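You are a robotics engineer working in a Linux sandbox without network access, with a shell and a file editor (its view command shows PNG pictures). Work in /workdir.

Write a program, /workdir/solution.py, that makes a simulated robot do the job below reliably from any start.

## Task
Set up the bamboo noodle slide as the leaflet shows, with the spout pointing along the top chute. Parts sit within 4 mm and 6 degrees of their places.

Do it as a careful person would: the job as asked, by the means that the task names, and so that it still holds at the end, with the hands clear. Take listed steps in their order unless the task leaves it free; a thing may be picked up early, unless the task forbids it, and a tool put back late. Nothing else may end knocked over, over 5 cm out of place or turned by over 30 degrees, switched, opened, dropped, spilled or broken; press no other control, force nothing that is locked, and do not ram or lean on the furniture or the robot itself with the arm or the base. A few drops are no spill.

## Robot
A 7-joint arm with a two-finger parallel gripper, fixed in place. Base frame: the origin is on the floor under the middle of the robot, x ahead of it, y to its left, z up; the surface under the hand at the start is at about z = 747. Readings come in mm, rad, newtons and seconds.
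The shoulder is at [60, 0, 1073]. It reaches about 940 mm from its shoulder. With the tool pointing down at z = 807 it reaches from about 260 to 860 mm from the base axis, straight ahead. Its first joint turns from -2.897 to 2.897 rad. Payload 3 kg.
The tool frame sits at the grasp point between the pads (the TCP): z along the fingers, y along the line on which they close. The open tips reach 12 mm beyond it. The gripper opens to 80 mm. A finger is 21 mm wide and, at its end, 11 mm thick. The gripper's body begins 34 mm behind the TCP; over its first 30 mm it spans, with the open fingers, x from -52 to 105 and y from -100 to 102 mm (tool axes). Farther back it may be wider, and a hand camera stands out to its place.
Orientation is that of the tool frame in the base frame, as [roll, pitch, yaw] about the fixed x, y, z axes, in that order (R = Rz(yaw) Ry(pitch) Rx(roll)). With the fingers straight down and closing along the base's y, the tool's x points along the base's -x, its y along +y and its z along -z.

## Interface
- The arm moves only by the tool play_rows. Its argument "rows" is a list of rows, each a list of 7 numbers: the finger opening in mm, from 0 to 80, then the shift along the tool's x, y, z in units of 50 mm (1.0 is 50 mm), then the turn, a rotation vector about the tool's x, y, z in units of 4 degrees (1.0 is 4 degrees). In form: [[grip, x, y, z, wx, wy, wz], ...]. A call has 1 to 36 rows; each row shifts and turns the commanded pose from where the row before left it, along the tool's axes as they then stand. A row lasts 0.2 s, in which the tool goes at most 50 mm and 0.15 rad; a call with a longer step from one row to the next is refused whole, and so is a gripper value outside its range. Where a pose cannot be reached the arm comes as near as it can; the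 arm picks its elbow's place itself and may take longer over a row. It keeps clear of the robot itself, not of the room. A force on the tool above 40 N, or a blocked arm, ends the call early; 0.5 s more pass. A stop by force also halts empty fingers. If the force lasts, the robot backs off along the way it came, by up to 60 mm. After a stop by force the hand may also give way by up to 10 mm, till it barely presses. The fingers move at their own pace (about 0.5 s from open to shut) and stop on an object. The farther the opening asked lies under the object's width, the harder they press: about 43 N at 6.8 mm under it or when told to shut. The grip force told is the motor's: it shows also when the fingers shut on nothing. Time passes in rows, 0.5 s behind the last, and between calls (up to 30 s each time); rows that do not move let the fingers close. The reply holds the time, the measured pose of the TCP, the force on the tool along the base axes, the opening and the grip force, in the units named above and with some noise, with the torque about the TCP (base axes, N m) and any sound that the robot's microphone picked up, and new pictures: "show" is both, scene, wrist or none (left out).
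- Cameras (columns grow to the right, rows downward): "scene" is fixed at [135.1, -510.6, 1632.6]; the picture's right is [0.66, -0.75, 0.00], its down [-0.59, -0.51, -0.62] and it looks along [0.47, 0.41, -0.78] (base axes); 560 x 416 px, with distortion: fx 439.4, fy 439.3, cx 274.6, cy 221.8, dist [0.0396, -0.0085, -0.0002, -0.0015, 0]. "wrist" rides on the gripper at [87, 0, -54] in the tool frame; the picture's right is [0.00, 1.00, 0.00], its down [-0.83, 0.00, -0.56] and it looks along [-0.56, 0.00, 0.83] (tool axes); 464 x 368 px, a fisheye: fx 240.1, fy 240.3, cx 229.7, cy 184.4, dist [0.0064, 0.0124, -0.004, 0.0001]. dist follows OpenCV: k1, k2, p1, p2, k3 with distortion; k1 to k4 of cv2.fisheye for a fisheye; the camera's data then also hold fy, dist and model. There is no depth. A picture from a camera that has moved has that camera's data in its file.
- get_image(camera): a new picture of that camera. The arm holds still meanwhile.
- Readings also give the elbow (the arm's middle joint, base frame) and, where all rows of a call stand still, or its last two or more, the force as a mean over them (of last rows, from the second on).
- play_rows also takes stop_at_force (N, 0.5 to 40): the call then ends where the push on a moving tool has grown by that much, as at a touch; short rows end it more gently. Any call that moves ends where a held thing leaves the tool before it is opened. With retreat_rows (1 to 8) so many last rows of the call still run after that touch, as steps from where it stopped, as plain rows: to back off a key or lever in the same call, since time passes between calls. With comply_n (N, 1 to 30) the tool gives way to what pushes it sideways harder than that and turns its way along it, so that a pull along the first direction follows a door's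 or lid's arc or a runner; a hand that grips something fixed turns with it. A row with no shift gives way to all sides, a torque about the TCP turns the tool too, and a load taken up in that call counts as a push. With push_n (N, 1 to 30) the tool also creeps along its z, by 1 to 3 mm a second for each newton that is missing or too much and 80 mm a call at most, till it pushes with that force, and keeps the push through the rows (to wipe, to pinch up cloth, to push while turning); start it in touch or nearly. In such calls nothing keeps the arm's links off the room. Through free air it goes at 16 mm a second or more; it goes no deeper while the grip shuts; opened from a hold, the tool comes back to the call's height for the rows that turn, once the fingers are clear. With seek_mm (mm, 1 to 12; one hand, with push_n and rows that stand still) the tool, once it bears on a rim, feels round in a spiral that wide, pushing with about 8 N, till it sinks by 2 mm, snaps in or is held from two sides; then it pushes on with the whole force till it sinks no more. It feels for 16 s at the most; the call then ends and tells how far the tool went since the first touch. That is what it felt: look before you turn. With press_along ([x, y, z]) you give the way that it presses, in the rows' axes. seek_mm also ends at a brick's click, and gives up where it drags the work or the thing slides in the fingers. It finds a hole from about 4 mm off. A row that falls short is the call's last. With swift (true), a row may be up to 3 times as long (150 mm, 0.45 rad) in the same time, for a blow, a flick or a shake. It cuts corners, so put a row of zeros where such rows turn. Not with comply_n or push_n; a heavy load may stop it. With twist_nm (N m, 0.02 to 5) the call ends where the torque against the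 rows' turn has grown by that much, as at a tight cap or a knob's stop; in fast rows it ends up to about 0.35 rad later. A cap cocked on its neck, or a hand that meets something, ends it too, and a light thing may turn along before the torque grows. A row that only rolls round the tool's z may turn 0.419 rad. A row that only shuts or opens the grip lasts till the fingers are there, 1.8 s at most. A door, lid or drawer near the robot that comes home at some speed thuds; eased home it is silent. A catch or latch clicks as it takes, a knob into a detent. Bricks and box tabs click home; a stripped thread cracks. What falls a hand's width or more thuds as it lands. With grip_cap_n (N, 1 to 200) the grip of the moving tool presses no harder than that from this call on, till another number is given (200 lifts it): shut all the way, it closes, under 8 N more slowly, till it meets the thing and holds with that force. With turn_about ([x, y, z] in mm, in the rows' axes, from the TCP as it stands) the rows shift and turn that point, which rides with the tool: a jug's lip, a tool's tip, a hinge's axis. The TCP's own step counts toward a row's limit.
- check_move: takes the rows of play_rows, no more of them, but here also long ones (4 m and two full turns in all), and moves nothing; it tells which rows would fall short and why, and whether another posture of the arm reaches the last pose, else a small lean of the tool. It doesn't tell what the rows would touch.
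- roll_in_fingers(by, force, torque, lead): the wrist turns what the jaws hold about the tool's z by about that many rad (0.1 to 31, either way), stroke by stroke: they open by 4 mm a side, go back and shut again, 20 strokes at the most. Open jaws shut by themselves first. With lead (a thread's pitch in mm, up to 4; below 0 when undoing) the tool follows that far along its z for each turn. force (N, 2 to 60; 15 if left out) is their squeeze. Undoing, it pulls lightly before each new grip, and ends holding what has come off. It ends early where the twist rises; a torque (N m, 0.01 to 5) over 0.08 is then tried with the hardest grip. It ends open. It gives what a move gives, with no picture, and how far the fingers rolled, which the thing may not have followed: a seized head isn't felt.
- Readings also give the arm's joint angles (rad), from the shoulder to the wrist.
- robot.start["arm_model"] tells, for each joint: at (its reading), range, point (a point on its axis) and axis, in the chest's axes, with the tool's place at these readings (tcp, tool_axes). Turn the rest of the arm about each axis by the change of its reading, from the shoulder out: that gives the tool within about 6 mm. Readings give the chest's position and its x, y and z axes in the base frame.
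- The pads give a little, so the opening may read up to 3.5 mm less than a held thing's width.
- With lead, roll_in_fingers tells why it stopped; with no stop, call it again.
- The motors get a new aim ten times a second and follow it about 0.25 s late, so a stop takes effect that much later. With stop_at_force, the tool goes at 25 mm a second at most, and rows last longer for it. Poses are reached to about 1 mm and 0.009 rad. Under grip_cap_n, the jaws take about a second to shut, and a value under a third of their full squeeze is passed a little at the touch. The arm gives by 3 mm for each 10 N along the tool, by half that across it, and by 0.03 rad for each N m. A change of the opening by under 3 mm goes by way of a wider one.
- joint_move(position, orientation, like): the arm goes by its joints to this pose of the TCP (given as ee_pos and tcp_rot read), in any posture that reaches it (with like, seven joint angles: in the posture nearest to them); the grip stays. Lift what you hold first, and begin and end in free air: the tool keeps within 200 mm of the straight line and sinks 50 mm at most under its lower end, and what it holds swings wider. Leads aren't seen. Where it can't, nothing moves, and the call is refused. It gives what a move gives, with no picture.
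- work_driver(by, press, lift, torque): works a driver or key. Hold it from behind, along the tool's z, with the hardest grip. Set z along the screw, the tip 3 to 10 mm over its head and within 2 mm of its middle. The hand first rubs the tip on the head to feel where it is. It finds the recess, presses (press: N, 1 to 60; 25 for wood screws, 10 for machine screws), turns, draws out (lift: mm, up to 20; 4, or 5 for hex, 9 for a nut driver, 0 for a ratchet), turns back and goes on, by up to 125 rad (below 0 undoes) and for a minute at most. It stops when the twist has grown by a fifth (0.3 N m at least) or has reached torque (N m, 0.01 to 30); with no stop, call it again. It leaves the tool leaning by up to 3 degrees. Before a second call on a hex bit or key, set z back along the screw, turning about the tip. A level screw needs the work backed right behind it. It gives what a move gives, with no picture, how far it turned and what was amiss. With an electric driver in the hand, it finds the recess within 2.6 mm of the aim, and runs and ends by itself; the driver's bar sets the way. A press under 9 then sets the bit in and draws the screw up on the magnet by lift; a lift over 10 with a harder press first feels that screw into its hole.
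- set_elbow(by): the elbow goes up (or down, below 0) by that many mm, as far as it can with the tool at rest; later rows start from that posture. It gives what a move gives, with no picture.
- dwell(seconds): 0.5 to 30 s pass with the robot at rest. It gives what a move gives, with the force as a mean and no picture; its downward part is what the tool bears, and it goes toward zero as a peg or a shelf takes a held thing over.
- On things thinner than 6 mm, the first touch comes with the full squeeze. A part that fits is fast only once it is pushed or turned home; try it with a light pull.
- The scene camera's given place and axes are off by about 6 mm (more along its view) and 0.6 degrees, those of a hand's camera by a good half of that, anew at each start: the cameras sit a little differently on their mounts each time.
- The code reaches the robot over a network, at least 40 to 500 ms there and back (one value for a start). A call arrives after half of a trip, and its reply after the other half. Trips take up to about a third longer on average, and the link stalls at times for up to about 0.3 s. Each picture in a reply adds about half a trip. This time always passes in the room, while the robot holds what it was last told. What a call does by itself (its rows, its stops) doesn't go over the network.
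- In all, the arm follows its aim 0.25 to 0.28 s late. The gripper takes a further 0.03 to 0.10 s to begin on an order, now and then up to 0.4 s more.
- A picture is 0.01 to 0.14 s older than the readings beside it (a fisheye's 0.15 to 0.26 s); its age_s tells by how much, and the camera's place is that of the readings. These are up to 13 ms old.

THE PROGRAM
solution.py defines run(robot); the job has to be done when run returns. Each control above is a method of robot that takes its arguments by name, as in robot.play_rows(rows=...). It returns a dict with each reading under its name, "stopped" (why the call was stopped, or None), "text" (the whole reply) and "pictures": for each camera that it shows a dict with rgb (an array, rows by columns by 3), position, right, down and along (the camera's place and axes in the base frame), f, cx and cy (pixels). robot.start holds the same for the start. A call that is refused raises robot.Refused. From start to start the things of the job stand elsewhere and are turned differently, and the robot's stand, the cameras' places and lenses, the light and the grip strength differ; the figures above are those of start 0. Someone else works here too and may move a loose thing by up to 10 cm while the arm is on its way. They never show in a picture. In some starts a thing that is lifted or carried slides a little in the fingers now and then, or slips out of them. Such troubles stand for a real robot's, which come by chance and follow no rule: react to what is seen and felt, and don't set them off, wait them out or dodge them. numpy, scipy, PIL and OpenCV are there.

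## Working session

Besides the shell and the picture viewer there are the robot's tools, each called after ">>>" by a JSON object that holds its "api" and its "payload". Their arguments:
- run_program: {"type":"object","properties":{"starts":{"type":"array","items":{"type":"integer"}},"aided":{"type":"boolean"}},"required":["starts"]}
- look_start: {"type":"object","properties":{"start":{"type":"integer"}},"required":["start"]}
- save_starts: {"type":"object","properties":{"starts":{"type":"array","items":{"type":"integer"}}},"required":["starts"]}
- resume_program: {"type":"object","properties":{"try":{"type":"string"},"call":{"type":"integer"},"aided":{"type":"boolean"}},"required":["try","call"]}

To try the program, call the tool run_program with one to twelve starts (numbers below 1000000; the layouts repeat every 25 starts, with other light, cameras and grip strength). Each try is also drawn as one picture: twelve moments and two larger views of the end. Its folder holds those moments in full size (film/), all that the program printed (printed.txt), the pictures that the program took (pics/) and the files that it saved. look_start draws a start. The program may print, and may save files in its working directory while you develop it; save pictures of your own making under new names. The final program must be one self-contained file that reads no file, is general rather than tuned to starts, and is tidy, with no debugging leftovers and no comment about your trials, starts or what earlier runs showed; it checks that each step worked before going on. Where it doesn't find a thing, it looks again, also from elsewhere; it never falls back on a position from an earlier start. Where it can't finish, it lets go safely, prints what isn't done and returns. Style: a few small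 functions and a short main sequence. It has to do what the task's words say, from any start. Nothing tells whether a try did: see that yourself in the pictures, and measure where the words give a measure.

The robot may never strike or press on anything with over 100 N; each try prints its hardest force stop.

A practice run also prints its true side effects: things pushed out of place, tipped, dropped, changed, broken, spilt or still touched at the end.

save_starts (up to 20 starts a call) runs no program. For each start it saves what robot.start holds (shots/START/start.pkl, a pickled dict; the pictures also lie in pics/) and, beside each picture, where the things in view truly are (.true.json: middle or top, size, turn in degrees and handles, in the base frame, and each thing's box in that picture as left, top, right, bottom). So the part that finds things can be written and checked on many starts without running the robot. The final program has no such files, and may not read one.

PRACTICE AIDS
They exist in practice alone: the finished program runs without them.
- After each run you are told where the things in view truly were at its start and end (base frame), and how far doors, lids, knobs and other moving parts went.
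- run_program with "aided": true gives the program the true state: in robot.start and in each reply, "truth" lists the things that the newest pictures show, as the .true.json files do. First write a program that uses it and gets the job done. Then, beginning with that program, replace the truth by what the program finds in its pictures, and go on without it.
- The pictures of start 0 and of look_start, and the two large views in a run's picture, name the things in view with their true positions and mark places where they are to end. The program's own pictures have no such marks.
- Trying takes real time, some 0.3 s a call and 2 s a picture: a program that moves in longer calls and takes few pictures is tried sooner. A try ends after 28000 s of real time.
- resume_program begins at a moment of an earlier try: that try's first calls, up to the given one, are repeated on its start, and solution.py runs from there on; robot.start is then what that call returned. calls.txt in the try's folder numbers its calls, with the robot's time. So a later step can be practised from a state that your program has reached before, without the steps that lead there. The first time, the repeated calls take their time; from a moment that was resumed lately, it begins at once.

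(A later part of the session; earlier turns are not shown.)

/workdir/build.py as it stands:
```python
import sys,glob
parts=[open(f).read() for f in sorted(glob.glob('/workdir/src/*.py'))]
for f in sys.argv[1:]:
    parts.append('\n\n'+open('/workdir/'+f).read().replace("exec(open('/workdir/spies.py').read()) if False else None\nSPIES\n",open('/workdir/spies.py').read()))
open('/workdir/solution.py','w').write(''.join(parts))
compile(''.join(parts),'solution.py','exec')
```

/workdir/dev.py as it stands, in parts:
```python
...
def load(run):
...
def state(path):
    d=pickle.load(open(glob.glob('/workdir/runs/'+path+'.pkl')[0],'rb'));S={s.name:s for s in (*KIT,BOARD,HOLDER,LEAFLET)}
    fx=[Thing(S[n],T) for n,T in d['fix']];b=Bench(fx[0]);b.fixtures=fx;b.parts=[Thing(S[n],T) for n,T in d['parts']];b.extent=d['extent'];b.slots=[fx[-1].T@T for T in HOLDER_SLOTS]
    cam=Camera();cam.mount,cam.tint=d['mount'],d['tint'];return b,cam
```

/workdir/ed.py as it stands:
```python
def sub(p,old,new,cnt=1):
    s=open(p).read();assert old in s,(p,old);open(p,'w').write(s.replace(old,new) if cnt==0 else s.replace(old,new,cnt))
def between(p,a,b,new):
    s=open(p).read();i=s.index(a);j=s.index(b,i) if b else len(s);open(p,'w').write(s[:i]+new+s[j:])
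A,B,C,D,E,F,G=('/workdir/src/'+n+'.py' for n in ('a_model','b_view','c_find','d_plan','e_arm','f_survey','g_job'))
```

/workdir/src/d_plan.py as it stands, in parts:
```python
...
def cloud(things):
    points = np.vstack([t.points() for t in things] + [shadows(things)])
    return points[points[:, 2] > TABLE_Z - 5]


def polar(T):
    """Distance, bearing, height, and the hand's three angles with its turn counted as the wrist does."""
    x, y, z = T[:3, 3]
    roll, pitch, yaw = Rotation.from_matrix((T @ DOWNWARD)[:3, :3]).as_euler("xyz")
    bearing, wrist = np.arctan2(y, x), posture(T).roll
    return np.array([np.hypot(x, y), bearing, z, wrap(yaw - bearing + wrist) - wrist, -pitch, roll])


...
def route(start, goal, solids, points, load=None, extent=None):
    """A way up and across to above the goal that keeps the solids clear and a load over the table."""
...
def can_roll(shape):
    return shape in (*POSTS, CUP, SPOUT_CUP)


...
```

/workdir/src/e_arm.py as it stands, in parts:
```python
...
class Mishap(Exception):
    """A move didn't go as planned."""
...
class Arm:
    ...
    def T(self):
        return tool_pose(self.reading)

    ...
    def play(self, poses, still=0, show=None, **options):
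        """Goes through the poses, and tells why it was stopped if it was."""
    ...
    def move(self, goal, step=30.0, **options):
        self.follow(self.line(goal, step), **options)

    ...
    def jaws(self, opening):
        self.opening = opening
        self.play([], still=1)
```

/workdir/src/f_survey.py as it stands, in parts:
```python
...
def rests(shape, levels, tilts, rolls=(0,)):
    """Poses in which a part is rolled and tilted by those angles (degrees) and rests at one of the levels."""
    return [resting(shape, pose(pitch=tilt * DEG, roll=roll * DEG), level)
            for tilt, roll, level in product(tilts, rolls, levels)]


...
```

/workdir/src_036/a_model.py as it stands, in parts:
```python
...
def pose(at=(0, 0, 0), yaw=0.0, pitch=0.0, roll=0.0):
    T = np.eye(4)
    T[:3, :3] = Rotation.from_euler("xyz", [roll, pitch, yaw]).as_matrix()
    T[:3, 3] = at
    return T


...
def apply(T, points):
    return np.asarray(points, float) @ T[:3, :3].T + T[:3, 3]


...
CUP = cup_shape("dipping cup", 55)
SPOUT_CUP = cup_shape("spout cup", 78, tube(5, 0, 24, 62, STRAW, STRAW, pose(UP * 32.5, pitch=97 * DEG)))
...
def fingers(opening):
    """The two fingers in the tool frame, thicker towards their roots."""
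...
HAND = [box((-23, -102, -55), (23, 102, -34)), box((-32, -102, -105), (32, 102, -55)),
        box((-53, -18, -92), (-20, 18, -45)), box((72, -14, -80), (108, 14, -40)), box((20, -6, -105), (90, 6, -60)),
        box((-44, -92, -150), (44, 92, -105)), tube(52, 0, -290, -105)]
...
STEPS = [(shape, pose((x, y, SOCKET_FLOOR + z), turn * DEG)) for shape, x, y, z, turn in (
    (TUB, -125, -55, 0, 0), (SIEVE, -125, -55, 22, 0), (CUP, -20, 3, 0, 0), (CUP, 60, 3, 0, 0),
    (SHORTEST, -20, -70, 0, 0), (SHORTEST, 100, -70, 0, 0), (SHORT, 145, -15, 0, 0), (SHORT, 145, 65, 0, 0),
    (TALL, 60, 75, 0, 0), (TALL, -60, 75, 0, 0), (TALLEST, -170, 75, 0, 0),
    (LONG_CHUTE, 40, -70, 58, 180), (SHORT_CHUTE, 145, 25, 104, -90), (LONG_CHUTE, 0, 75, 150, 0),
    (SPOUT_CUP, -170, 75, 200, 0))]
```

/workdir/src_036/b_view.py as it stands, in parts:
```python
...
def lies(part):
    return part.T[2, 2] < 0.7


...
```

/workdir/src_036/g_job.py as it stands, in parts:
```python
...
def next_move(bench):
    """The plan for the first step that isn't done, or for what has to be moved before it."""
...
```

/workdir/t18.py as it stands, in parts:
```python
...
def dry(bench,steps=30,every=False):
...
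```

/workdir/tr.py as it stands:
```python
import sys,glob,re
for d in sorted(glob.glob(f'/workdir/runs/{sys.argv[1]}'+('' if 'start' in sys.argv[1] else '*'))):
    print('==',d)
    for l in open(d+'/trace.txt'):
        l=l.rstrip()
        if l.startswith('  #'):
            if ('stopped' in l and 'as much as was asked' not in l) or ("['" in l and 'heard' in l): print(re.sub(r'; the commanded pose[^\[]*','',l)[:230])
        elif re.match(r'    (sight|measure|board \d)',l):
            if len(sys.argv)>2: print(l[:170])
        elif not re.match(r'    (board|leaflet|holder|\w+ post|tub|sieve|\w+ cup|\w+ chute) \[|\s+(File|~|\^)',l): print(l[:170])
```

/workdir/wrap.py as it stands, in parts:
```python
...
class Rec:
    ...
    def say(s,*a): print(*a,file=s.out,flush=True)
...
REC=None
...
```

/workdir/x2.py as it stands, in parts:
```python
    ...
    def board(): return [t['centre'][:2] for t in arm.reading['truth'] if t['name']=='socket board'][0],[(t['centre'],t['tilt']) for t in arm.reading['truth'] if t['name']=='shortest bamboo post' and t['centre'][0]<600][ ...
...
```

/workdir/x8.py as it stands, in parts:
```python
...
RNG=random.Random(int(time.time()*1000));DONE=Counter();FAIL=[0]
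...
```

View /workdir/v/a.png

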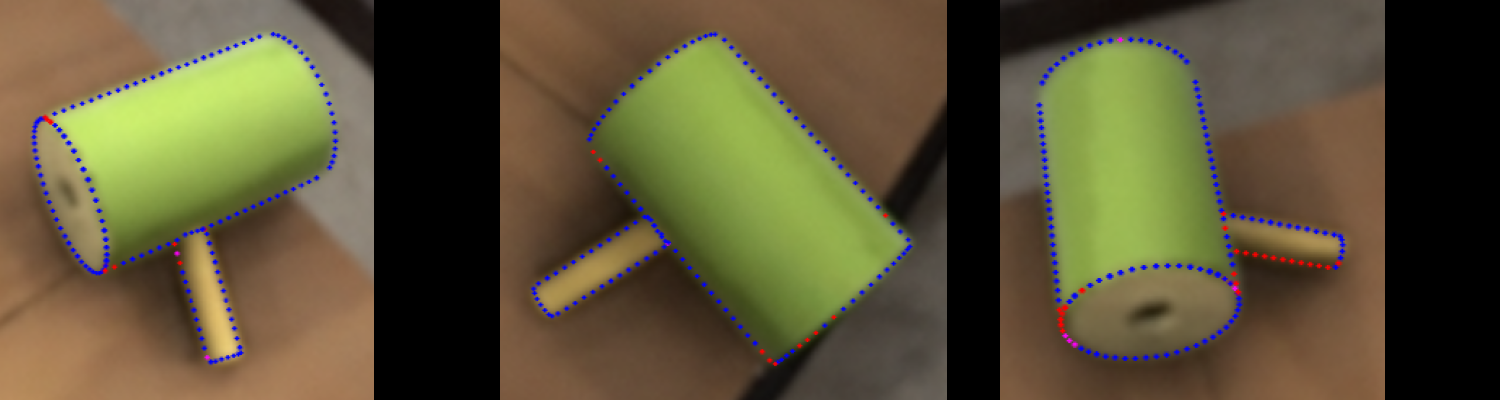

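```bash
cd /workdir; cat > _e.py <<'EOF'
from ed import *
between(F,'    levels, tips = [2, 16','def vacant','''    levels, tips = [2, 16, 32, 50], [0, 20, 45, 68, 80, 90, 100, 112, 180] if can_roll(shape) else [0, 14, 28, 42]
    if shape is SPOUT_CUP:
        return rests(shape, levels, [0], tips + [-tip for tip in tips[1:-1]])
    return rests(shape, levels, tips)


''')
EOF
python _e.py; rm _e.py; cat > t82.py <<'EOF'
from t18 import *
b,cam=state('040_start123/state381');part=[t for t in b.parts if t.shape is SPOUT_CUP][0];part.T=pickle.load(open('spoutT.pkl','rb'))
t=time.time();print(dry(b,every=True),round(time.time()-t))
b,cam=state('040_start124/state181');part=[t for t in b.parts if t.shape is CUP and lies(t)][0];part.moves=4
for i in range(7):
    t=time.time();m=next_move(b);print(m.part.shape.name,round(m.gap,1),apply(inv(b.board.T),m.target[:3,3]),np.degrees(polar(m.pick)[3:]).round(),round(time.time()-t));part.failed_holds+=(m.hold.T,);part.moves+=1
EOF
python t82.py
```

```text
['lay spout cup:19/-1/r12', 'spout cup:7/-48/r-19'] 6
dipping cup 1.0 [60.  3.  8.] [ 89. -54.   0.] 0
dipping cup 1.0 [60.  3.  8.] [ 89. -54.   0.] 0
dipping cup 6.2 [360.  -0.   0.] [ 89. -50.   0.] 0
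dipping cup 6.2 [360.  -0.   0.] [ 89. -50.   0.] 0
dipping cup 30.0 [384.18 -13.1   24.  ] [90. -0.  0.] 1
dipping cup 30.0 [384.18 -13.1   24.  ] [92. -0.  0.] 1
dipping cup 19.1 [384.18 -13.1   24.  ] [ 92. -14.  10.] 1
```

```bash
cd /workdir; cat > x9.py <<'EOF'
# dev: only tallest post + spout cup, the cup dropped on purpose
import random
STEPS[:]=[STEPS[10],STEPS[14]]
_cross=Arm.cross;DROPS=[0];RNG=random.Random(int(time.time()*1000)+id(DROPS))
def _cross2(s,goal,things,extent=None):
    if s.load and s.load.shape is SPOUT_CUP and goal[2,3]>1000 and norm((goal-s.T)[:2,3])>60 and DROPS[0]<3 and (s.T@s.load.T)[2,2]>.9:
        DROPS[0]+=1
        solids = HAND + fingers(max(s.width, s.opening)) + s.load.solids()
        way = route(s.aim, goal, solids, cloud(things),s.load,extent);k=RNG.randint(3,len(way))
        s.play(way[:k]);s.move(s.aim@pose(roll=RNG.uniform(-.3,.3),pitch=RNG.uniform(-.3,.3)));REC.say('DROP',s.load.shape.name,k,'of',len(way),'foot height',round((s.T@s.load.T)[2,3]-747))
        s.jaws(min(80,s.width+8));s.play([],still=2);s.jaws(0);raise Mishap('dropped on purpose')
    return _cross(s,goal,things,extent)
Arm.cross=_cross2
EOF
python build.py wrap.py x9.py; cp -r src src_041
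```

```text
(no output)
```

>>> {"api": "run_program", "payload": {"starts": [128,129,130,131,132,133,134,135], "aided": true}}

```text
start 128: the program ran to its end; ended at 431 s after 126 calls; force stops 0; side effects: none; picture: runs/041_start128/film.png
truly, at the start (base frame, mm): socket board middle [559.0, 165.0, 760.0], turned -88.0 degrees; shortest bamboo post middle [748.0, 382.0, 782.0], turned -16.0 degrees; shortest bamboo post middle [776.0, -124.0, 782.0], turned -43.0 degrees; short bamboo post middle [742.0, 136.0, 809.0], turned -94.0 degrees; short bamboo post middle [729.0, -32.0, 809.0], turned -94.0 degrees; tall bamboo post middle [755.0, 303.0, 832.0], turned -94.0 degrees; tall bamboo post middle [738.0, 80.0, 832.0], turned -94.0 degrees; tallest bamboo post middle [747.0, 192.0, 857.0], turned -94.0 degrees; long bamboo chute middle [563.0, 435.0, 777.0], turned -2.0 degrees; short bamboo chute middle [631.0, 657.0, 776.0], turned -27.0 degrees; long bamboo chute middle [650.0, 548.0, 777.0], turned 179.0 degrees; bamboo dipping cup middle [533.0, -283.0, 774.0], turned -152.0 degrees; bamboo dipping cup middle [455.0, -267.0, 774.0], turned 83.0 degrees; bamboo spout cup middle [699.0, -367.0, 786.0], turned -95.0 degrees; small cedar tub middle [486.0, -138.0, 772.0], turned -60.0 degrees; woven noodle sieve middle [671.0, -164.0, 768.0], turned -100.0 degrees
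truly, at the end (base frame, mm): socket board middle [559.0, 165.0, 760.0], turned -88.0 degrees; shortest bamboo post middle [748.0, 382.0, 782.0], turned -16.0 degrees; shortest bamboo post middle [735.0, -269.0, 782.0], turned -19.0 degrees; short bamboo post middle [742.0, 136.0, 809.0], turned -94.0 degrees; short bamboo post middle [658.0, -351.0, 805.0], turned -160.0 degrees; tall bamboo post middle [755.0, 303.0, 832.0], turned -94.0 degrees; tall bamboo post middle [738.0, 80.0, 832.0], turned -94.0 degrees; tallest bamboo post middle [627.0, 338.0, 861.0], turned -74.0 degrees; long bamboo chute middle [563.0, 435.0, 777.0], turned -2.0 degrees; short bamboo chute middle [631.0, 657.0, 776.0], turned -27.0 degrees; long bamboo chute middle [650.0, 548.0, 777.0], turned 179.0 degrees; bamboo dipping cup middle [464.0, 520.0, 774.0], turned -76.0 degrees; bamboo dipping cup middle [540.0, -396.0, 774.0], turned 85.0 degrees; bamboo spout cup middle [728.0, -132.0, 765.0], turned -101.0 degrees; small cedar tub middle [486.0, -138.0, 772.0], turned -60.0 degrees; woven noodle sieve middle [640.0, -168.0, 768.0], turned -144.0 degrees
Trying again: dropped on purpose
Stopped: no way to move the spout cup. Not set up: spout cup.
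cpu 148

start 129: the program ran to its end; ended at 399 s after 130 calls; force stops 0; side effects: none; picture: runs/041_start129/film.png
truly, at the start (base frame, mm): socket board middle [270.0, 405.0, 760.0], turned -45.0 degrees; shortest bamboo post middle [447.0, 596.0, 782.0], turned 40.0 degrees; shortest bamboo post middle [624.0, 331.0, 782.0], turned -133.0 degrees; short bamboo post middle [390.0, 532.0, 809.0], turned -45.0 degrees; short bamboo post middle [509.0, 413.0, 809.0], turned -45.0 degrees; tall bamboo post middle [272.0, 651.0, 832.0], turned -45.0 degrees; tall bamboo post middle [430.0, 492.0, 832.0], turned -45.0 degrees; tallest bamboo post middle [351.0, 571.0, 857.0], turned -45.0 degrees; long bamboo chute middle [87.0, 617.0, 777.0], turned 38.0 degrees; short bamboo chute middle [312.0, 810.0, 776.0], turned 125.0 degrees; long bamboo chute middle [0.0, 690.0, 777.0], turned -128.0 degrees; bamboo dipping cup middle [722.0, 205.0, 774.0], turned 46.0 degrees; bamboo dipping cup middle [627.0, 119.0, 774.0], turned 3.0 degrees; bamboo spout cup middle [558.0, 23.0, 786.0], turned -130.0 degrees; small cedar tub middle [429.0, 125.0, 772.0], turned -56.0 degrees; woven noodle sieve middle [571.0, 257.0, 768.0], turned -46.0 degrees
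truly, at the end (base frame, mm): socket board middle [270.0, 405.0, 760.0], turned -45.0 degrees; shortest bamboo post middle [447.0, 596.0, 782.0], turned 40.0 degrees; shortest bamboo post middle [625.0, 331.0, 782.0], turned -133.0 degrees; short bamboo post middle [390.0, 532.0, 809.0], turned -45.0 degrees; short bamboo post middle [509.0, 413.0, 809.0], turned -45.0 degrees; tall bamboo post middle [272.0, 651.0, 832.0], turned -45.0 degrees; tall bamboo post middle [430.0, 492.0, 832.0], turned -45.0 degrees; tallest bamboo post middle [203.0, 578.0, 861.0], turned -35.0 degrees; long bamboo chute middle [87.0, 617.0, 777.0], turned 38.0 degrees; short bamboo chute middle [312.0, 810.0, 776.0], turned 125.0 degrees; long bamboo chute middle [0.0, 690.0, 777.0], turned -128.0 degrees; bamboo dipping cup middle [722.0, 205.0, 774.0], turned 46.0 degrees; bamboo dipping cup middle [627.0, 119.0, 774.0], turned 3.0 degrees; bamboo spout cup middle [217.0, 564.0, 994.0], turned -45.0 degrees; small cedar tub middle [429.0, 125.0, 772.0], turned -56.0 degrees; woven noodle sieve middle [560.0, 215.0, 768.0], turned -89.0 degrees
Trying again: dropped on purpose
Trying again: dropped on purpose
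Trying again: stopped in row 9: the force on the tool changed by as much as was asked; the commanded pose now lies on the row's line, as far along as the tool got
The slide is set up.
cpu 120

start 130: the program ran to its end; ended at 396 s after 142 calls; force stops 0; side effects: none; picture: runs/041_start130/film.png
truly, at the start (base frame, mm): socket board middle [251.0, 416.0, 760.0], turned -42.0 degrees; shortest bamboo post middle [347.0, 726.0, 782.0], turned -105.0 degrees; shortest bamboo post middle [717.0, 212.0, 782.0], turned 65.0 degrees; short bamboo post middle [413.0, 547.0, 809.0], turned -44.0 degrees; short bamboo post middle [533.0, 430.0, 809.0], turned -44.0 degrees; tall bamboo post middle [293.0, 665.0, 832.0], turned -44.0 degrees; tall bamboo post middle [453.0, 508.0, 832.0], turned -44.0 degrees; tallest bamboo post middle [373.0, 586.0, 857.0], turned -44.0 degrees; long bamboo chute middle [98.0, 610.0, 777.0], turned 45.0 degrees; short bamboo chute middle [-6.0, 655.0, 776.0], turned -129.0 degrees; long bamboo chute middle [-68.0, 757.0, 777.0], turned -138.0 degrees; bamboo dipping cup middle [620.0, 158.0, 774.0], turned 117.0 degrees; bamboo dipping cup middle [670.0, 336.0, 774.0], turned 43.0 degrees; bamboo spout cup middle [584.0, 49.0, 786.0], turned -6.0 degrees; small cedar tub middle [428.0, 144.0, 772.0], turned -67.0 degrees; woven noodle sieve middle [552.0, 280.0, 768.0], turned -36.0 degrees
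truly, at the end (base frame, mm): socket board middle [251.0, 416.0, 760.0], turned -42.0 degrees; shortest bamboo post middle [347.0, 726.0, 782.0], turned -105.0 degrees; shortest bamboo post middle [717.0, 212.0, 782.0], turned 65.0 degrees; short bamboo post middle [413.0, 547.0, 809.0], turned -44.0 degrees; short bamboo post middle [533.0, 430.0, 809.0], turned -44.0 degrees; tall bamboo post middle [293.0, 665.0, 832.0], turned -44.0 degrees; tall bamboo post middle [453.0, 508.0, 832.0], turned -44.0 degrees; tallest bamboo post middle [175.0, 586.0, 861.0], turned -33.0 degrees; long bamboo chute middle [98.0, 610.0, 777.0], turned 45.0 degrees; short bamboo chute middle [-6.0, 655.0, 776.0], turned -129.0 degrees; long bamboo chute middle [-68.0, 757.0, 777.0], turned -138.0 degrees; bamboo dipping cup middle [635.0, 157.0, 774.0], turned 130.0 degrees; bamboo dipping cup middle [670.0, 336.0, 774.0], turned 43.0 degrees; bamboo spout cup middle [190.0, 573.0, 994.0], turned -43.0 degrees; small cedar tub middle [428.0, 144.0, 772.0], turned -67.0 degrees; woven noodle sieve middle [552.0, 280.0, 768.0], turned -36.0 degrees
Trying again: dropped on purpose
Trying again: dropped on purpose
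Trying again: stopped in row 9: the held thing left the tool; the commanded pose is now the measured one
Trying again: stopped in row 4: the held thing left the tool; the commanded pose is now the measured one
The slide is set up.
cpu 83

start 131: the program ran to its end; ended at 386 s after 131 calls; force stops 0; side effects: slide head was dropped, not set down; picture: runs/041_start131/film.png
truly, at the start (base frame, mm): socket board middle [378.0, 367.0, 760.0], turned -45.0 degrees; shortest bamboo post middle [308.0, 632.0, 782.0], turned 164.0 degrees; shortest bamboo post middle [581.0, 573.0, 782.0], turned -92.0 degrees; short bamboo post middle [496.0, 496.0, 809.0], turned -45.0 degrees; short bamboo post middle [615.0, 378.0, 809.0], turned -45.0 degrees; tall bamboo post middle [378.0, 615.0, 832.0], turned -45.0 degrees; tall bamboo post middle [536.0, 457.0, 832.0], turned -45.0 degrees; tallest bamboo post middle [457.0, 536.0, 857.0], turned -45.0 degrees; long bamboo chute middle [85.0, 815.0, 777.0], turned 51.0 degrees; short bamboo chute middle [123.0, 558.0, 776.0], turned -162.0 degrees; long bamboo chute middle [71.0, 680.0, 777.0], turned -133.0 degrees; bamboo dipping cup middle [637.0, 65.0, 774.0], turned 120.0 degrees; bamboo dipping cup middle [727.0, 295.0, 774.0], turned -147.0 degrees; bamboo spout cup middle [777.0, 183.0, 786.0], turned -42.0 degrees; small cedar tub middle [508.0, 109.0, 772.0], turned -47.0 degrees; woven noodle sieve middle [649.0, 229.0, 768.0], turned -44.0 degrees
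truly, at the end (base frame, mm): socket board middle [378.0, 367.0, 760.0], turned -45.0 degrees; shortest bamboo post middle [308.0, 632.0, 782.0], turned 164.0 degrees; shortest bamboo post middle [581.0, 573.0, 782.0], turned -92.0 degrees; short bamboo post middle [496.0, 496.0, 809.0], turned -45.0 degrees; short bamboo post middle [615.0, 378.0, 809.0], turned -45.0 degrees; tall bamboo post middle [378.0, 615.0, 832.0], turned -45.0 degrees; tall bamboo post middle [536.0, 457.0, 832.0], turned -45.0 degrees; tallest bamboo post middle [312.0, 540.0, 861.0], turned -33.0 degrees; long bamboo chute middle [85.0, 815.0, 777.0], turned 51.0 degrees; short bamboo chute middle [123.0, 558.0, 776.0], turned -162.0 degrees; long bamboo chute middle [71.0, 680.0, 777.0], turned -133.0 degrees; bamboo dipping cup middle [637.0, 65.0, 774.0], turned 120.0 degrees; bamboo dipping cup middle [727.0, 295.0, 774.0], turned -147.0 degrees; bamboo spout cup middle [325.0, 527.0, 994.0], turned -46.0 degrees; small cedar tub middle [508.0, 109.0, 772.0], turned -47.0 degrees; woven noodle sieve middle [640.0, 241.0, 768.0], turned -40.0 degrees
Trying again: dropped on purpose
Trying again: dropped on purpose
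Trying again: dropped on purpose
The slide is set up.
cpu 148

start 132: the program ran to its end; ended at 343 s after 105 calls; force stops 0; side effects: none; picture: runs/041_start132/film.png
truly, at the start (base frame, mm): socket board middle [370.0, 456.0, 760.0], turned -47.0 degrees; shortest bamboo post middle [580.0, 671.0, 782.0], turned 98.0 degrees; shortest bamboo post middle [483.0, 678.0, 782.0], turned 105.0 degrees; short bamboo post middle [496.0, 567.0, 809.0], turned -45.0 degrees; short bamboo post middle [615.0, 448.0, 809.0], turned -45.0 degrees; tall bamboo post middle [378.0, 686.0, 832.0], turned -45.0 degrees; tall bamboo post middle [536.0, 528.0, 832.0], turned -45.0 degrees; tallest bamboo post middle [457.0, 607.0, 857.0], turned -45.0 degrees; long bamboo chute middle [200.0, 646.0, 777.0], turned 48.0 degrees; short bamboo chute middle [141.0, 700.0, 776.0], turned -137.0 degrees; long bamboo chute middle [39.0, 797.0, 777.0], turned -168.0 degrees; bamboo dipping cup middle [662.0, 136.0, 774.0], turned 139.0 degrees; bamboo dipping cup middle [741.0, 118.0, 774.0], turned -134.0 degrees; bamboo spout cup middle [803.0, 200.0, 786.0], turned -47.0 degrees; small cedar tub middle [519.0, 173.0, 772.0], turned 73.0 degrees; woven noodle sieve middle [638.0, 282.0, 768.0], turned 17.0 degrees
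truly, at the end (base frame, mm): socket board middle [370.0, 456.0, 760.0], turned -47.0 degrees; shortest bamboo post middle [580.0, 671.0, 782.0], turned 98.0 degrees; shortest bamboo post middle [483.0, 678.0, 782.0], turned 105.0 degrees; short bamboo post middle [496.0, 567.0, 809.0], turned -45.0 degrees; short bamboo post middle [615.0, 448.0, 809.0], turned -45.0 degrees; tall bamboo post middle [378.0, 686.0, 832.0], turned -45.0 degrees; tall bamboo post middle [9.0, 667.0, 828.0], turned 2.0 degrees; tallest bamboo post middle [309.0, 632.0, 861.0], turned -25.0 degrees; long bamboo chute middle [200.0, 646.0, 777.0], turned 48.0 degrees; short bamboo chute middle [141.0, 700.0, 776.0], turned -137.0 degrees; long bamboo chute middle [39.0, 797.0, 777.0], turned -168.0 degrees; bamboo dipping cup middle [662.0, 136.0, 774.0], turned 139.0 degrees; bamboo dipping cup middle [742.0, 119.0, 774.0], turned -133.0 degrees; bamboo spout cup middle [321.0, 618.0, 994.0], turned -47.0 degrees; small cedar tub middle [519.0, 173.0, 772.0], turned 73.0 degrees; woven noodle sieve middle [638.0, 282.0, 768.0], turned 17.0 degrees
Trying again: dropped on purpose
The slide is set up.
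cpu 143

start 133: the program ran to its end; ended at 280 s after 90 calls; force stops 0; side effects: none; picture: runs/041_start133/film.png
truly, at the start (base frame, mm): socket board middle [364.0, 444.0, 760.0], turned -47.0 degrees; shortest bamboo post middle [498.0, 705.0, 782.0], turned 165.0 degrees; shortest bamboo post middle [559.0, 627.0, 782.0], turned 164.0 degrees; short bamboo post middle [474.0, 579.0, 809.0], turned -45.0 degrees; short bamboo post middle [592.0, 460.0, 809.0], turned -45.0 degrees; tall bamboo post middle [356.0, 699.0, 832.0], turned -45.0 degrees; tall bamboo post middle [513.0, 540.0, 832.0], turned -45.0 degrees; tallest bamboo post middle [434.0, 619.0, 857.0], turned -45.0 degrees; long bamboo chute middle [192.0, 635.0, 777.0], turned 46.0 degrees; short bamboo chute middle [73.0, 700.0, 776.0], turned 37.0 degrees; long bamboo chute middle [31.0, 843.0, 777.0], turned -149.0 degrees; bamboo dipping cup middle [585.0, 108.0, 774.0], turned -56.0 degrees; bamboo dipping cup middle [773.0, 105.0, 774.0], turned -44.0 degrees; bamboo spout cup middle [791.0, 224.0, 786.0], turned -33.0 degrees; small cedar tub middle [516.0, 197.0, 772.0], turned 128.0 degrees; woven noodle sieve middle [645.0, 288.0, 768.0], turned -123.0 degrees
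truly, at the end (base frame, mm): socket board middle [364.0, 444.0, 760.0], turned -47.0 degrees; shortest bamboo post middle [498.0, 705.0, 782.0], turned 165.0 degrees; shortest bamboo post middle [559.0, 627.0, 782.0], turned 164.0 degrees; short bamboo post middle [474.0, 579.0, 809.0], turned -45.0 degrees; short bamboo post middle [592.0, 460.0, 809.0], turned -45.0 degrees; tall bamboo post middle [356.0, 699.0, 832.0], turned -45.0 degrees; tall bamboo post middle [513.0, 540.0, 832.0], turned -45.0 degrees; tallest bamboo post middle [304.0, 620.0, 861.0], turned -34.0 degrees; long bamboo chute middle [192.0, 635.0, 777.0], turned 46.0 degrees; short bamboo chute middle [73.0, 700.0, 776.0], turned 37.0 degrees; long bamboo chute middle [31.0, 843.0, 777.0], turned -149.0 degrees; bamboo dipping cup middle [585.0, 108.0, 774.0], turned -56.0 degrees; bamboo dipping cup middle [773.0, 105.0, 774.0], turned -44.0 degrees; bamboo spout cup middle [318.0, 606.0, 994.0], turned -46.0 degrees; small cedar tub middle [516.0, 197.0, 772.0], turned 128.0 degrees; woven noodle sieve middle [645.0, 289.0, 768.0], turned -123.0 degrees
Trying again: dropped on purpose
The slide is set up.
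cpu 80

start 134: the program ran to its end; ended at 246 s after 70 calls; force stops 0; side effects: none; picture: runs/041_start134/film.png
truly, at the start (base frame, mm): socket board middle [436.0, 441.0, 760.0], turned -42.0 degrees; shortest bamboo post middle [386.0, 798.0, 782.0], turned 90.0 degrees; shortest bamboo post middle [604.0, 635.0, 782.0], turned -17.0 degrees; short bamboo post middle [567.0, 567.0, 809.0], turned -45.0 degrees; short bamboo post middle [686.0, 448.0, 809.0], turned -45.0 degrees; tall bamboo post middle [448.0, 686.0, 832.0], turned -45.0 degrees; tall bamboo post middle [607.0, 527.0, 832.0], turned -45.0 degrees; tallest bamboo post middle [528.0, 607.0, 857.0], turned -45.0 degrees; long bamboo chute middle [274.0, 645.0, 777.0], turned 45.0 degrees; short bamboo chute middle [230.0, 701.0, 776.0], turned -131.0 degrees; long bamboo chute middle [178.0, 812.0, 777.0], turned 48.0 degrees; bamboo dipping cup middle [725.0, 24.0, 774.0], turned -94.0 degrees; bamboo dipping cup middle [824.0, 84.0, 774.0], turned -165.0 degrees; bamboo spout cup middle [806.0, 242.0, 786.0], turned 30.0 degrees; small cedar tub middle [625.0, 173.0, 772.0], turned 102.0 degrees; woven noodle sieve middle [711.0, 301.0, 768.0], turned -45.0 degrees
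truly, at the end (base frame, mm): socket board middle [436.0, 441.0, 760.0], turned -42.0 degrees; shortest bamboo post middle [386.0, 798.0, 782.0], turned 90.0 degrees; shortest bamboo post middle [604.0, 635.0, 782.0], turned -17.0 degrees; short bamboo post middle [567.0, 567.0, 809.0], turned -45.0 degrees; short bamboo post middle [686.0, 448.0, 809.0], turned -45.0 degrees; tall bamboo post middle [448.0, 686.0, 832.0], turned -45.0 degrees; tall bamboo post middle [607.0, 527.0, 832.0], turned -45.0 degrees; tallest bamboo post middle [361.0, 611.0, 861.0], turned -22.0 degrees; long bamboo chute middle [274.0, 645.0, 777.0], turned 45.0 degrees; short bamboo chute middle [762.0, 143.0, 776.0], turned -124.0 degrees; long bamboo chute middle [178.0, 812.0, 777.0], turned 48.0 degrees; bamboo dipping cup middle [725.0, 24.0, 774.0], turned -94.0 degrees; bamboo dipping cup middle [824.0, 84.0, 774.0], turned -165.0 degrees; bamboo spout cup middle [380.0, 434.0, 791.0], turned -45.0 degrees; small cedar tub middle [625.0, 173.0, 772.0], turned 102.0 degrees; woven noodle sieve middle [711.0, 301.0, 768.0], turned -45.0 degrees
Trying again: dropped on purpose
Stopped: no way to move the spout cup. Not set up: spout cup.
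cpu 88

start 135: the program ran to its end; ended at 278 s after 90 calls; force stops 0; side effects: none; picture: runs/041_start135/film.png
truly, at the start (base frame, mm): socket board middle [355.0, 444.0, 760.0], turned -41.0 degrees; shortest bamboo post middle [426.0, 735.0, 782.0], turned 122.0 degrees; shortest bamboo post middle [623.0, 590.0, 782.0], turned 135.0 degrees; short bamboo post middle [497.0, 560.0, 809.0], turned -44.0 degrees; short bamboo post middle [617.0, 442.0, 809.0], turned -44.0 degrees; tall bamboo post middle [377.0, 677.0, 832.0], turned -44.0 degrees; tall bamboo post middle [537.0, 521.0, 832.0], turned -44.0 degrees; tallest bamboo post middle [457.0, 599.0, 857.0], turned -44.0 degrees; long bamboo chute middle [187.0, 642.0, 777.0], turned 48.0 degrees; short bamboo chute middle [77.0, 793.0, 776.0], turned 28.0 degrees; long bamboo chute middle [152.0, 719.0, 777.0], turned -132.0 degrees; bamboo dipping cup middle [762.0, 324.0, 774.0], turned 47.0 degrees; bamboo dipping cup middle [632.0, 33.0, 774.0], turned 41.0 degrees; bamboo spout cup middle [541.0, 217.0, 786.0], turned 72.0 degrees; small cedar tub middle [782.0, 136.0, 772.0], turned 118.0 degrees; woven noodle sieve middle [643.0, 291.0, 768.0], turned -41.0 degrees
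truly, at the end (base frame, mm): socket board middle [355.0, 444.0, 760.0], turned -41.0 degrees; shortest bamboo post middle [426.0, 735.0, 782.0], turned 122.0 degrees; shortest bamboo post middle [623.0, 590.0, 782.0], turned 135.0 degrees; short bamboo post middle [497.0, 560.0, 809.0], turned -44.0 degrees; short bamboo post middle [617.0, 442.0, 809.0], turned -44.0 degrees; tall bamboo post middle [377.0, 677.0, 832.0], turned -44.0 degrees; tall bamboo post middle [537.0, 521.0, 832.0], turned -44.0 degrees; tallest bamboo post middle [277.0, 612.0, 861.0], turned -34.0 degrees; long bamboo chute middle [187.0, 642.0, 777.0], turned 48.0 degrees; short bamboo chute middle [77.0, 793.0, 776.0], turned 28.0 degrees; long bamboo chute middle [152.0, 719.0, 777.0], turned -132.0 degrees; bamboo dipping cup middle [762.0, 324.0, 774.0], turned 47.0 degrees; bamboo dipping cup middle [632.0, 33.0, 774.0], turned 41.0 degrees; bamboo spout cup middle [291.0, 600.0, 994.0], turned -42.0 degrees; small cedar tub middle [782.0, 136.0, 772.0], turned 118.0 degrees; woven noodle sieve middle [643.0, 291.0, 768.0], turned -41.0 degrees
Trying again: dropped on purpose
The slide is set up.
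cpu 82
```

```bash
cd /workdir; python tr.py 041 | cut -c1-165 | grep -v "SURVEY\|insert True\|dropped on purpose"
```

```text
== /workdir/runs/041_start128
CARRY #22 tallest post [-20 188   4] to [-170   75    8] gap 30 pick [-2.  0.] place [4. 0.] cost 0.0
CARRY #37 spout cup [517 121   0] to [-170   75  208] gap 30 pick [31.  0.] place [-16.  -0.] cost 0.0
DROP spout cup 12 of 27 foot height 144
FIND #55 spout cup found [274 125  21] est-true [ 0.3 -1.6 -1.9] tilt 89.1/90 yaw -0.6
FIND #61 sieve found [335  67  -1] est-true [ 0.  -0.7 -0.7] tilt 0.0/0
FIND #67 short post found [205 161   7] est-true [ 0.1 -1.2 -0.1] tilt 16.0/16
FIND #73 shortest post found [304 212  -1] est-true [-0.1 -0.6 -1.1] tilt 0.0/0
CARRY #73 short post [205 161   7] to [520  80   0] gap 21 pick [50. -3.] place [ 0. 12.] cost 0.6
CARRY #86 shortest post [304 212  -1] to [440 160   0] gap 21 pick [-11.  -0.] place [20. -0.] cost 0.0
CARRY #99 dipping cup [446 -45   0] to [-360  -80    0] gap 22 pick [ 0. -0.] place [-0. -0.] cost 0.0
CARRY #112 dipping cup [ 426 -121    0] to [560 -40   0] gap 24 pick [-7. -0.] place [-0. -0.] cost 0.0
== /workdir/runs/041_start129
CARRY #22 tallest post [-61 175   4] to [-170   75    8] gap 30 pick [ 7. -0.] place [ 4. -0.] cost 0.0
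CARRY #35 spout cup [471 -47   0] to [-170   75  208] gap 30 pick [-13.  -0.] place [ 4. -0.] cost 0.0
DROP spout cup 22 of 25 foot height 236
  #44 n1  [ 293.2  531.5 1048.1] F [-0.7 -0.2  0.6] w 54.5   ['heard: thud']
FIND #53 spout cup found [-86  54  48] est-true [-0.7 -1.1 -0.9] tilt 89.6/90 yaw 0.1
CARRY #53 spout cup [-86  54  48] lying to [520 -40   0] gap 10 pick [134. -40.] place [120.  48.] cost 9.8
CARRY #67 spout cup [520 -40   0] to [-170   75  208] gap 30 pick [-20.  -0.] place [44. -0.] cost 0.0
DROP spout cup 12 of 28 foot height 177
  #76 n1  [553.2 234.6 991.1] F [ 0.   0.2 -0.1] w 55.0   ['heard: thud']
FIND #85 spout cup found [310  52  21] est-true [-0.3 -1.4 -0.1] tilt 38.8/39 yaw -0.5
FIND #91 sieve found [339  72  25] est-true [-0.5 -0.8  0. ] tilt 51.1/51
CARRY #91 spout cup [310  52  21] to [-170   75  208] gap 13 pick [-37. -28.] place [ 44. -12.] cost 3.6
MISHAP stopped in row 9: the force on the tool changed by as much as was asked; the commanded pose now lies on the row's line, as far along as the tool got (last fit
CARRY #112 spout cup [310  53  22] to [-170   75  208] gap 14 pick [-30. -18.] place [44. -0.] cost 7.0
== /workdir/runs/041_start130
CARRY #22 tallest post [-25 208   4] to [-170   75    8] gap 30 pick [ 9. -0.] place [ 4. -0.] cost 0.0
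CARRY #35 spout cup [477 -58   0] to [-170   75  208] gap 30 pick [108.  -0.] place [ 4. -0.] cost 0.0
DROP spout cup 8 of 27 foot height 160
FIND #53 spout cup found [386   7   0] est-true [-1.3  0.8 -0.2] tilt 0.0/0 yaw -0.2
FIND #59 dipping cup found [459  67   0] est-true [-0.9  0.   0. ] tilt 0.0/0
CARRY #59 spout cup [386   7   0] to [-170   75  208] gap 30 pick [93. -0.] place [-16.  -0.] cost 0.0
DROP spout cup 16 of 24 foot height 218
  #68 n1  [ 367.2  457.8 1031.1] F [ 0.7 -0.1  0.7] w 54.4   ['heard: thud']
FIND #77 spout cup found [73 70 48] est-true [-0.7  0.7 -1. ] tilt 89.7/90 yaw -0.6
CARRY #77 spout cup [73 70 48] lying to [ 491 -107   24] gap 17 pick [ 1. -0.] place [180.   0.] cost 5.6
FIND #96 spout cup found [ 491 -106   23] est-true [-1.4 -0.3 -0.5] tilt 89.4/90 yaw -0.7
CARRY #96 spout cup [ 491 -106   23] lying to [-170   75  208] gap 8 pick [-14. -48.] place [154.  40.] cost 9.8
  #103 n36  [609.8  35.9 985.8] F [0.6 1.9 1.2] w 0.1  stopped in row 9: the held thing left the tool['heard: thud']
MISHAP stopped in row 9: the held thing left the tool; the commanded pose is now the measured one (last fit 1.00/130)
FIND #110 spout cup found [545 -65  23] est-true [-0.7  0.5 -0.3] tilt 88.8/90 yaw -0.6
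CARRY #110 spout cup [545 -65  23] lying to [520 -40   0] gap 11 pick [ 13. -40.] place [165.  48.] cost 12.8
  #116 n4  [678.    5.4 809.7] F [ 0.3 -0.4  1. ] w 0.0  stopped in row 4: the held thing left the tool
MISHAP stopped in row 4: the held thing left the tool; the commanded pose is now the measured one (last fit 0.91/117)
FIND #123 spout cup found [544 -57  23] est-true [-1.2 -0.2 -0.5] tilt 89.0/90 yaw -0.7
CARRY #123 spout cup [544 -57  23] lying to [-170   75  208] gap 8 pick [ -5. -40.] place [154.  48.] cost 12.8
== /workdir/runs/041_start131
CARRY #22 tallest post [-65 175   4] to [-170   75    8] gap 30 pick [4. 0.] place [5. 0.] cost 0.0
CARRY #35 spout cup [392 154   0] to [-170   75  208] gap 30 pick [24.  0.] place [-25.  -0.] cost 0.0
DROP spout cup 14 of 25 foot height 193
  #44 n1  [ 532.2  275.6 1006.1] F [-0.2  0.2  0.8] w 54.7   ['heard: thud']
FIND #53 spout cup found [251  25   7] est-true [ 0.2 -0.7  0.1] tilt 19.0/19 yaw 0.1
CARRY #53 spout cup [251  25   7] to [-170   75  208] gap 30 pick [48. -6.] place [-25. -12.] cost 0.6
DROP spout cup 12 of 21 foot height 206
  #62 n1  [ 473.4  355.5 1018. ] F [ 0.5 -0.4  0.8] w 54.6   ['heard: thud']
FIND #71 spout cup found [97 66 26] est-true [ 0.3 -0.5 -0.4] tilt 0.0/0 yaw -0.5
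CARRY #71 spout cup [97 66 26] to [-170   75  208] gap 29 pick [45. -0.] place [-5. -0.] cost 0.0
DROP spout cup 13 of 14 foot height 249
  #80 n1  [ 300.1  518.5 1061.6] F [-0.1 -0.5 -0.9] w 54.6   ['heard: thud']
FIND #93 spout cup found [-42 105  50] est-true [ 0.2 -0.7 -1. ] tilt 91.1/90 yaw -0.8
CARRY #93 spout cup [-42 105  50] lying to [510  56  36] gap 16 pick [107.  13.] place [90. 14.] cost 4.8
FIND #112 spout cup found [514  55  25] est-true [ 0.  -0.8  0.1] tilt 90.5/90 yaw 0.6
CARRY #112 spout cup [514  55  25] lying to [-170   75  208] gap 4 pick [ 80. -42.] place [-46.  48.] cost 9.8
== /workdir/runs/041_start132
CARRY #22 tallest post [-51 166   4] to [-170   75    8] gap 30 pick [-0. -0.] place [9. 0.] cost 0.0
CARRY #35 spout cup [463 143   0] to [-170   75  208] gap 30 pick [19. -0.] place [-31.  -0.] cost 0.0
DROP spout cup 20 of 25 foot height 209
  #44 n1  [ 407.3  531.  1024.8] F [-0.3  0.9  0.9] w 54.7   ['heard: thud']
FIND #53 spout cup found [-25 118  48] est-true [ 0.1 -0.3 -1. ] tilt 94.1/94 yaw 0.8
CARRY #53 tall post [ 60 171   4] to [-400 -120    0] gap 30 pick [8. 0.] place [10. -0.] cost 0.0
CARRY #67 spout cup [-25 118  48] lying to [491 -54  24] gap 2 pick [180.  -9.] place [ 92. -14.] cost 6.4
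FIND #86 spout cup found [495 -58  23] est-true [-0.7 -0.5 -0.3] tilt 89.1/90 yaw 0.3
CARRY #86 spout cup [495 -58  23] lying to [-170   75  208] gap 9 pick [-101.  -48.] place [-51.  40.] cost 9.8
== /workdir/runs/041_start133
CARRY #22 tallest post [-82 170   4] to [-170   75    8] gap 30 pick [7. 0.] place [9. 0.] cost 0.0
CARRY #35 spout cup [432 161   0] to [-170   75  208] gap 30 pick [31.  0.] place [-31.  -0.] cost 0.0
DROP spout cup 15 of 26 foot height 185
  #44 n1  [553.1 380.3 996.5] F [ 0.6  0.2 -0.2] w 54.5   ['heard: thud']
FIND #53 spout cup found [233 168  23] est-true [ 0.9  0.3 -0.8] tilt 89.2/90 yaw 0.6
CARRY #53 spout cup [233 168  23] lying to [482 -33  24] gap 7 pick [-14.   1.] place [-58.  -0.] cost 8.6
FIND #72 spout cup found [480 -35  24] est-true [ 1.3  0.4 -0.8] tilt 90.4/90 yaw -0.1
CARRY #72 spout cup [480 -35  24] lying to [-170   75  208] gap 6 pick [-70. -49.] place [-51.  40.] cost 9.8
== /workdir/runs/041_start134
CARRY #22 tallest post [-44 184   4] to [-170   75    8] gap 30 pick [-2. 12.] place [ 8. 12.] cost 0.6
CARRY #38 spout cup [401  81   0] to [-170   75  208] gap 30 pick [93. -0.] place [-21.  -0.] cost 0.0
DROP spout cup 20 of 25 foot height 221
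  #47 n1  [ 418.3  521.7 1033.5] F [ 0.8 -0.3 -0.6] w 54.5   ['heard: thud']
FIND #56 spout cup found [-53  -3  49] est-true [ 0.8  0.2 -0.8] tilt 89.8/90 yaw -0.6
CARRY #56 short chute [-328   54    0] to [440   0   0] gap 13 pick [-21.  12.] place [42. 12.] cost 7.6
== /workdir/runs/041_start135
CARRY #22 tallest post [-26 183   4] to [-170   75    8] gap 30 pick [ 6. -0.] place [ 3. -0.] cost 0.0
CARRY #35 spout cup [297 -65   0] to [-170   75  208] gap 30 pick [132.   0.] place [-27.  -0.] cost 0.0
DROP spout cup 14 of 21 foot height 204
  #44 n1  [ 370.1  462.2 1012.8] F [ 0.  -0.2  0.7] w 54.9   ['heard: thud']
FIND #53 spout cup found [-40  67  50] est-true [ 1.8 -0.8 -0.4] tilt 89.7/90 yaw 0.4
CARRY #53 spout cup [-40  67  50] lying to [245 -23  28] gap 12 pick [55.  0.] place [-90.  -0.] cost 4.0
FIND #72 spout cup found [248 -22  23] est-true [ 1.3 -1.7 -0.2] tilt 88.6/90 yaw -0.3
CARRY #72 spout cup [248 -22  23] lying to [-170   75  208] gap 7 pick [-103.  -51.] place [-47.  36.] cost 5.5
```

```bash
cd /workdir; awk '/CARRY #93/{p=1} p{print}' runs/041_start131/trace.txt | cut -c1-170 | sed 's/the force on the tool changed by as much as was asked.*\[/[/' | grep -v "    board"; python - <<'EOF'
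import pickle
L=pickle.load(open('/workdir/runs/041_start131/log.pkl','rb'))
for k in range(98,len(L)):
    print(k,L[k][2]['gripper_width'],[(t['centre'],t['tilt']) for t in L[k][2].get('truth',[]) if 'spout' in t['name']])
EOF
ls runs/041_start128/state* runs/041_start134/state*
```

```text
CARRY #93 spout cup [-42 105  50] lying to [510  56  36] gap 16 pick [107.  13.] place [90. 14.] cost 4.8
  #94 n12  [387.8 485.2 880.2] F [0.3 0.  0.5] w 69.8   
  #95 n3  [387.4 485.2 855.6] F [ 0.2  0.4 -0.4] w 69.8 pic39  
    sight 0.72/163 est-true [-1.9 -0.  -2.2] tilt 88.7/90 yaw 0.6
  #96 n3  [385.6 484.9 827. ] F [-0.7 -0.8  0.1] w 69.8 pic40  
    sight 0.71/156 est-true [-2.2 -0.1 -1.1] tilt 88.7/90 yaw 0.4
  #97 n9 {'stop_at_force': 8} [384.9 484.5 799.5] F [-0.4 -0.4 -0.9] w 69.8 pic41  
    sight 0.78/79 est-true [-2.1  0.5 -1.1] tilt 90.7/90 yaw -2.0
  #98 n1  [385.3 485.  798.6] F [ 0.1  0.6 -0.1] w 46.6   
  #99 n4  [385.6 484.6 827.2] F [ 0.2 -0.6  0.1] w 46.6   
  #100 n26  [772.9  78.6 903.6] F [ 0.4 -0.3  0.6] w 46.6   
  #101 n2  [772.2  78.5 903.5] F [ 0.3 -0.7 -0.8] w 46.6 pic42  
    measure 0.73/79 d [ 0.5 -0.1 -0.5  0.6 -0.6  0.4] est-true [-0.5  2.1 -1.7] tilt 89.0/89 yaw -0.8
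  #102 n7  [772.7  79.4 822. ] F [ 0.3  0.1 -0.1] w 46.6 pic43  
    measure 0.70/77 d [-0.2  0.1 -0.2  0.1  0.3  0.3] est-true [-0.1  1.8 -1. ] tilt 90.3/90 yaw -0.9
  #103 n3  [771.7  79.6 816.2] F [ 0.2  1.3 -0.4] w 46.6 pic44  
    measure 0.67/77 d [-0.2 -0.3  0.2  0.1 -0.   0.1] est-true [ 0.2  2.3 -1. ] tilt 90.3/90 yaw -1.5
  #104 n17 {'stop_at_force': 5, 'comply_n': 1.5} [772.4  79.7 785.1] F [-0.4  0.4  0.2] w 46.6  stopped in row 17: the force on the tool changed by as much as was asked; 
    insert True [ 0.8  0.7 -1.6]
  #105 n1  [772.4  79.7 785.1] F [-0.1  0.4 -0.3] w 70.0   
  #106 n7  [774.7  80.  840.3] F [ 0.2  0.5 -0.1] w 70.0 pic45  
    sight 0.39/165 est-true [-2.   4.7 -0.9] tilt 88.9/90 yaw 1.4
  #107 n16  [726.5  77.6 987. ] F [-0.2  0.7  0.8] w 79.8   
  #108 n3  [726.2  77.4 987.1] F [ 0.3  0.1 -0.5] w 79.8 pic46  
  #109 n12  [765.   38.1 986.9] F [ 0.1  0.4 -0.8] w 79.8   
  #110 n3  [765.   37.7 987. ] F [ 0.2 -0.2 -0.1] w 79.8 pic47  
  #111 n22  [756.1 125.2 987.3] F [-0.3  0.8 -0.1] w 79.8   
  #112 n3  [755.9 125.2 987. ] F [-0.5 -0.3 -0.3] w 79.8 pic48  
FIND #112 spout cup found [514  55  25] est-true [ 0.  -0.8  0.1] tilt 90.5/90 yaw 0.6
CARRY #112 spout cup [514  55  25] lying to [-170   75  208] gap 4 pick [ 80. -42.] place [-46.  48.] cost 9.8
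  #113 n28  [756.8 104.7 864.9] F [ 0.6  0.3 -0.6] w 69.5   
  #114 n4  [758.2 103.7 826.4] F [-0.5 -0.8  0.6] w 69.5 pic49  
    sight 0.99/122 est-true [ 0.2 -0.9 -0.2] tilt 90.3/90 yaw 0.4
  #115 n3  [763.6 105.5 798.3] F [-0.2  0.4  1.2] w 69.5 pic50  
    sight 0.95/119 est-true [-0.1 -1.1 -0.6] tilt 90.3/90 yaw 0.4
  #116 n9 {'stop_at_force': 8} [769.3 105.6 772.1] F [-0.5 -0.3  0.5] w 69.5 pic51  
    sight 0.96/118 est-true [ 0.1 -0.8 -0.6] tilt 90.6/90 yaw 0.1
  #117 n1  [769.3 105.7 772.2] F [-0.2 -1.   0.6] w 46.4   
  #118 n4  [770.3 105.8 802.4] F [-0.2  0.1 -0.6] w 46.4   
  #119 n28  [ 311.6  540.8 1061.8] F [0.6 0.2 0.1] w 46.4   
  #120 n2  [ 311.8  540.8 1061.9] F [ 0.  -0.9 -1.3] w 46.4 pic52  
    measure 0.51/111 d [-0.8 -0.7 -0.4 -0.3 -0.2  0. ] est-true [ 0.6 -0.8  1. ] tilt 0.0/0 yaw -0.3
  #121 n3  [ 310.4  541.2 1051.3] F [ 0.2  0.3 -0.6] w 46.4 pic53  
    measure 0.54/111 d [-0.2 -0.3 -0.2 -0.3 -0.  -0. ] est-true [ 1.1 -0.7  0.5] tilt 0.2/0 yaw 0.4
  #122 n3  [ 311.7  541.  1044.8] F [-0.5 -0.5 -1.1] w 46.4 pic54  
    measure 0.58/111 d [ 0.4  0.   0.1 -0.1 -0.1 -0.1] est-true [ 1.3 -0.9  0.7] tilt 0.3/0 yaw 0.7
  #123 n3  [ 311.6  540.1 1041.3] F [-0.4 -0.8 -0.8] w 46.4 pic55  
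    measure 0.58/111 d [ 0.  -0.  -0.3 -0.2 -0.2 -0.1] est-true [ 1.1 -0.8  0.5] tilt 0.5/0 yaw 0.7
  #124 n13 {'stop_at_force': 5, 'comply_n': 1.5} [ 310.7  540.2 1022.5] F [-0.2  0.7  0.5] w 46.4  stopped in row 13: the force on the tool changed by as much as was aske
    insert True [-0.4 -0.2  0.9]
  #125 n2  [ 310.7  540.2 1022.5] F [0.7 0.  0.7] w 46.4 pic56  
    measure 0.53/115 d [-0.4 -0.   0.2 -0.   0.2 -0. ] est-true [ 1.5 -0.7  0.7] tilt 0.3/0 yaw 0.9
  #126 n1  [ 310.7  540.2 1022.5] F [0.3 0.1 0.6] w 69.9   
  #127 n7  [ 310.7  540.  1077.4] F [-0.1  0.6 -0.2] w 69.9 pic57  
    sight 0.80/202 est-true [ 1.  -0.7 -0.4] tilt 0.0/0 yaw 0.1
  #128 n28  [ 414.8  328.2 1046.8] F [ 0.4 -0.3  0.8] w 79.8   
  #129 n3  [ 414.8  329.7 1046.8] F [-0.3  0.5  0.4] w 79.8 pic58  
  #130 n24  [ 344.8  404.9 1047.3] F [ 0.7  0.3 -0.1] w 79.8   
  #131 n3  [ 344.9  405.  1047.1] F [ 0.2 -0.2  0.9] w 79.8 pic59  
98 46.6 [([393.0, 499.0, 787.0], 90)]
99 46.6 [([393.0, 499.0, 815.0], 90)]
100 46.6 [([789.0, 78.0, 892.0], 90)]
101 46.6 [([789.0, 78.0, 892.0], 89)]
102 46.6 [([789.0, 79.0, 810.0], 90)]
103 46.6 [([788.0, 79.0, 804.0], 90)]
104 46.6 [([789.0, 80.0, 773.0], 90)]
105 70.0 [([780.0, 78.0, 773.0], 90)]
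106 70.0 [([791.0, 80.0, 765.0], 90)]
107 79.8 [([791.0, 80.0, 765.0], 90)]
108 79.8 [([791.0, 80.0, 765.0], 90)]
109 79.8 [([791.0, 80.0, 765.0], 90)]
110 79.8 [([791.0, 80.0, 765.0], 90)]
111 79.8 [([791.0, 80.0, 765.0], 90)]
112 79.8 [([791.0, 80.0, 765.0], 90)]
113 69.5 [([791.0, 80.0, 765.0], 90)]
114 69.5 [([791.0, 80.0, 765.0], 90)]
115 69.5 [([791.0, 80.0, 765.0], 90)]
116 69.5 [([791.0, 80.0, 765.0], 90)]
117 46.4 [([791.0, 80.0, 765.0], 90)]
118 46.4 [([792.0, 80.0, 795.0], 90)]
119 46.4 [([326.0, 527.0, 1033.0], 0)]
120 46.4 [([327.0, 528.0, 1033.0], 0)]
121 46.4 [([325.0, 528.0, 1023.0], 0)]
122 46.4 [([326.0, 528.0, 1016.0], 0)]
123 46.4 [([326.0, 527.0, 1013.0], 0)]
124 46.4 [([325.0, 527.0, 994.0], 0)]
125 46.4 [([325.0, 527.0, 994.0], 0)]
126 69.9 [([325.0, 527.0, 994.0], 0)]
127 69.9 [([325.0, 527.0, 994.0], 0)]
128 79.8 [([325.0, 527.0, 994.0], 0)]
129 79.8 [([325.0, 527.0, 994.0], 0)]
130 79.8 [([325.0, 527.0, 994.0], 0)]
131 79.8 [([325.0, 527.0, 994.0], 0)]
runs/041_start128/state112.pkl
runs/041_start128/state125.pkl
runs/041_start128/state22.pkl
runs/041_start128/state37.pkl
runs/041_start128/state49.pkl
runs/041_start128/state55.pkl
runs/041_start128/state61.pkl
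runs/041_start128/state67.pkl
runs/041_start128/state73.pkl
runs/041_start128/state86.pkl
runs/041_start128/state99.pkl
runs/041_start134/state22.pkl
runs/041_start134/state38.pkl
runs/041_start134/state50.pkl
runs/041_start134/state56.pkl
runs/041_start134/state69.pkl
```

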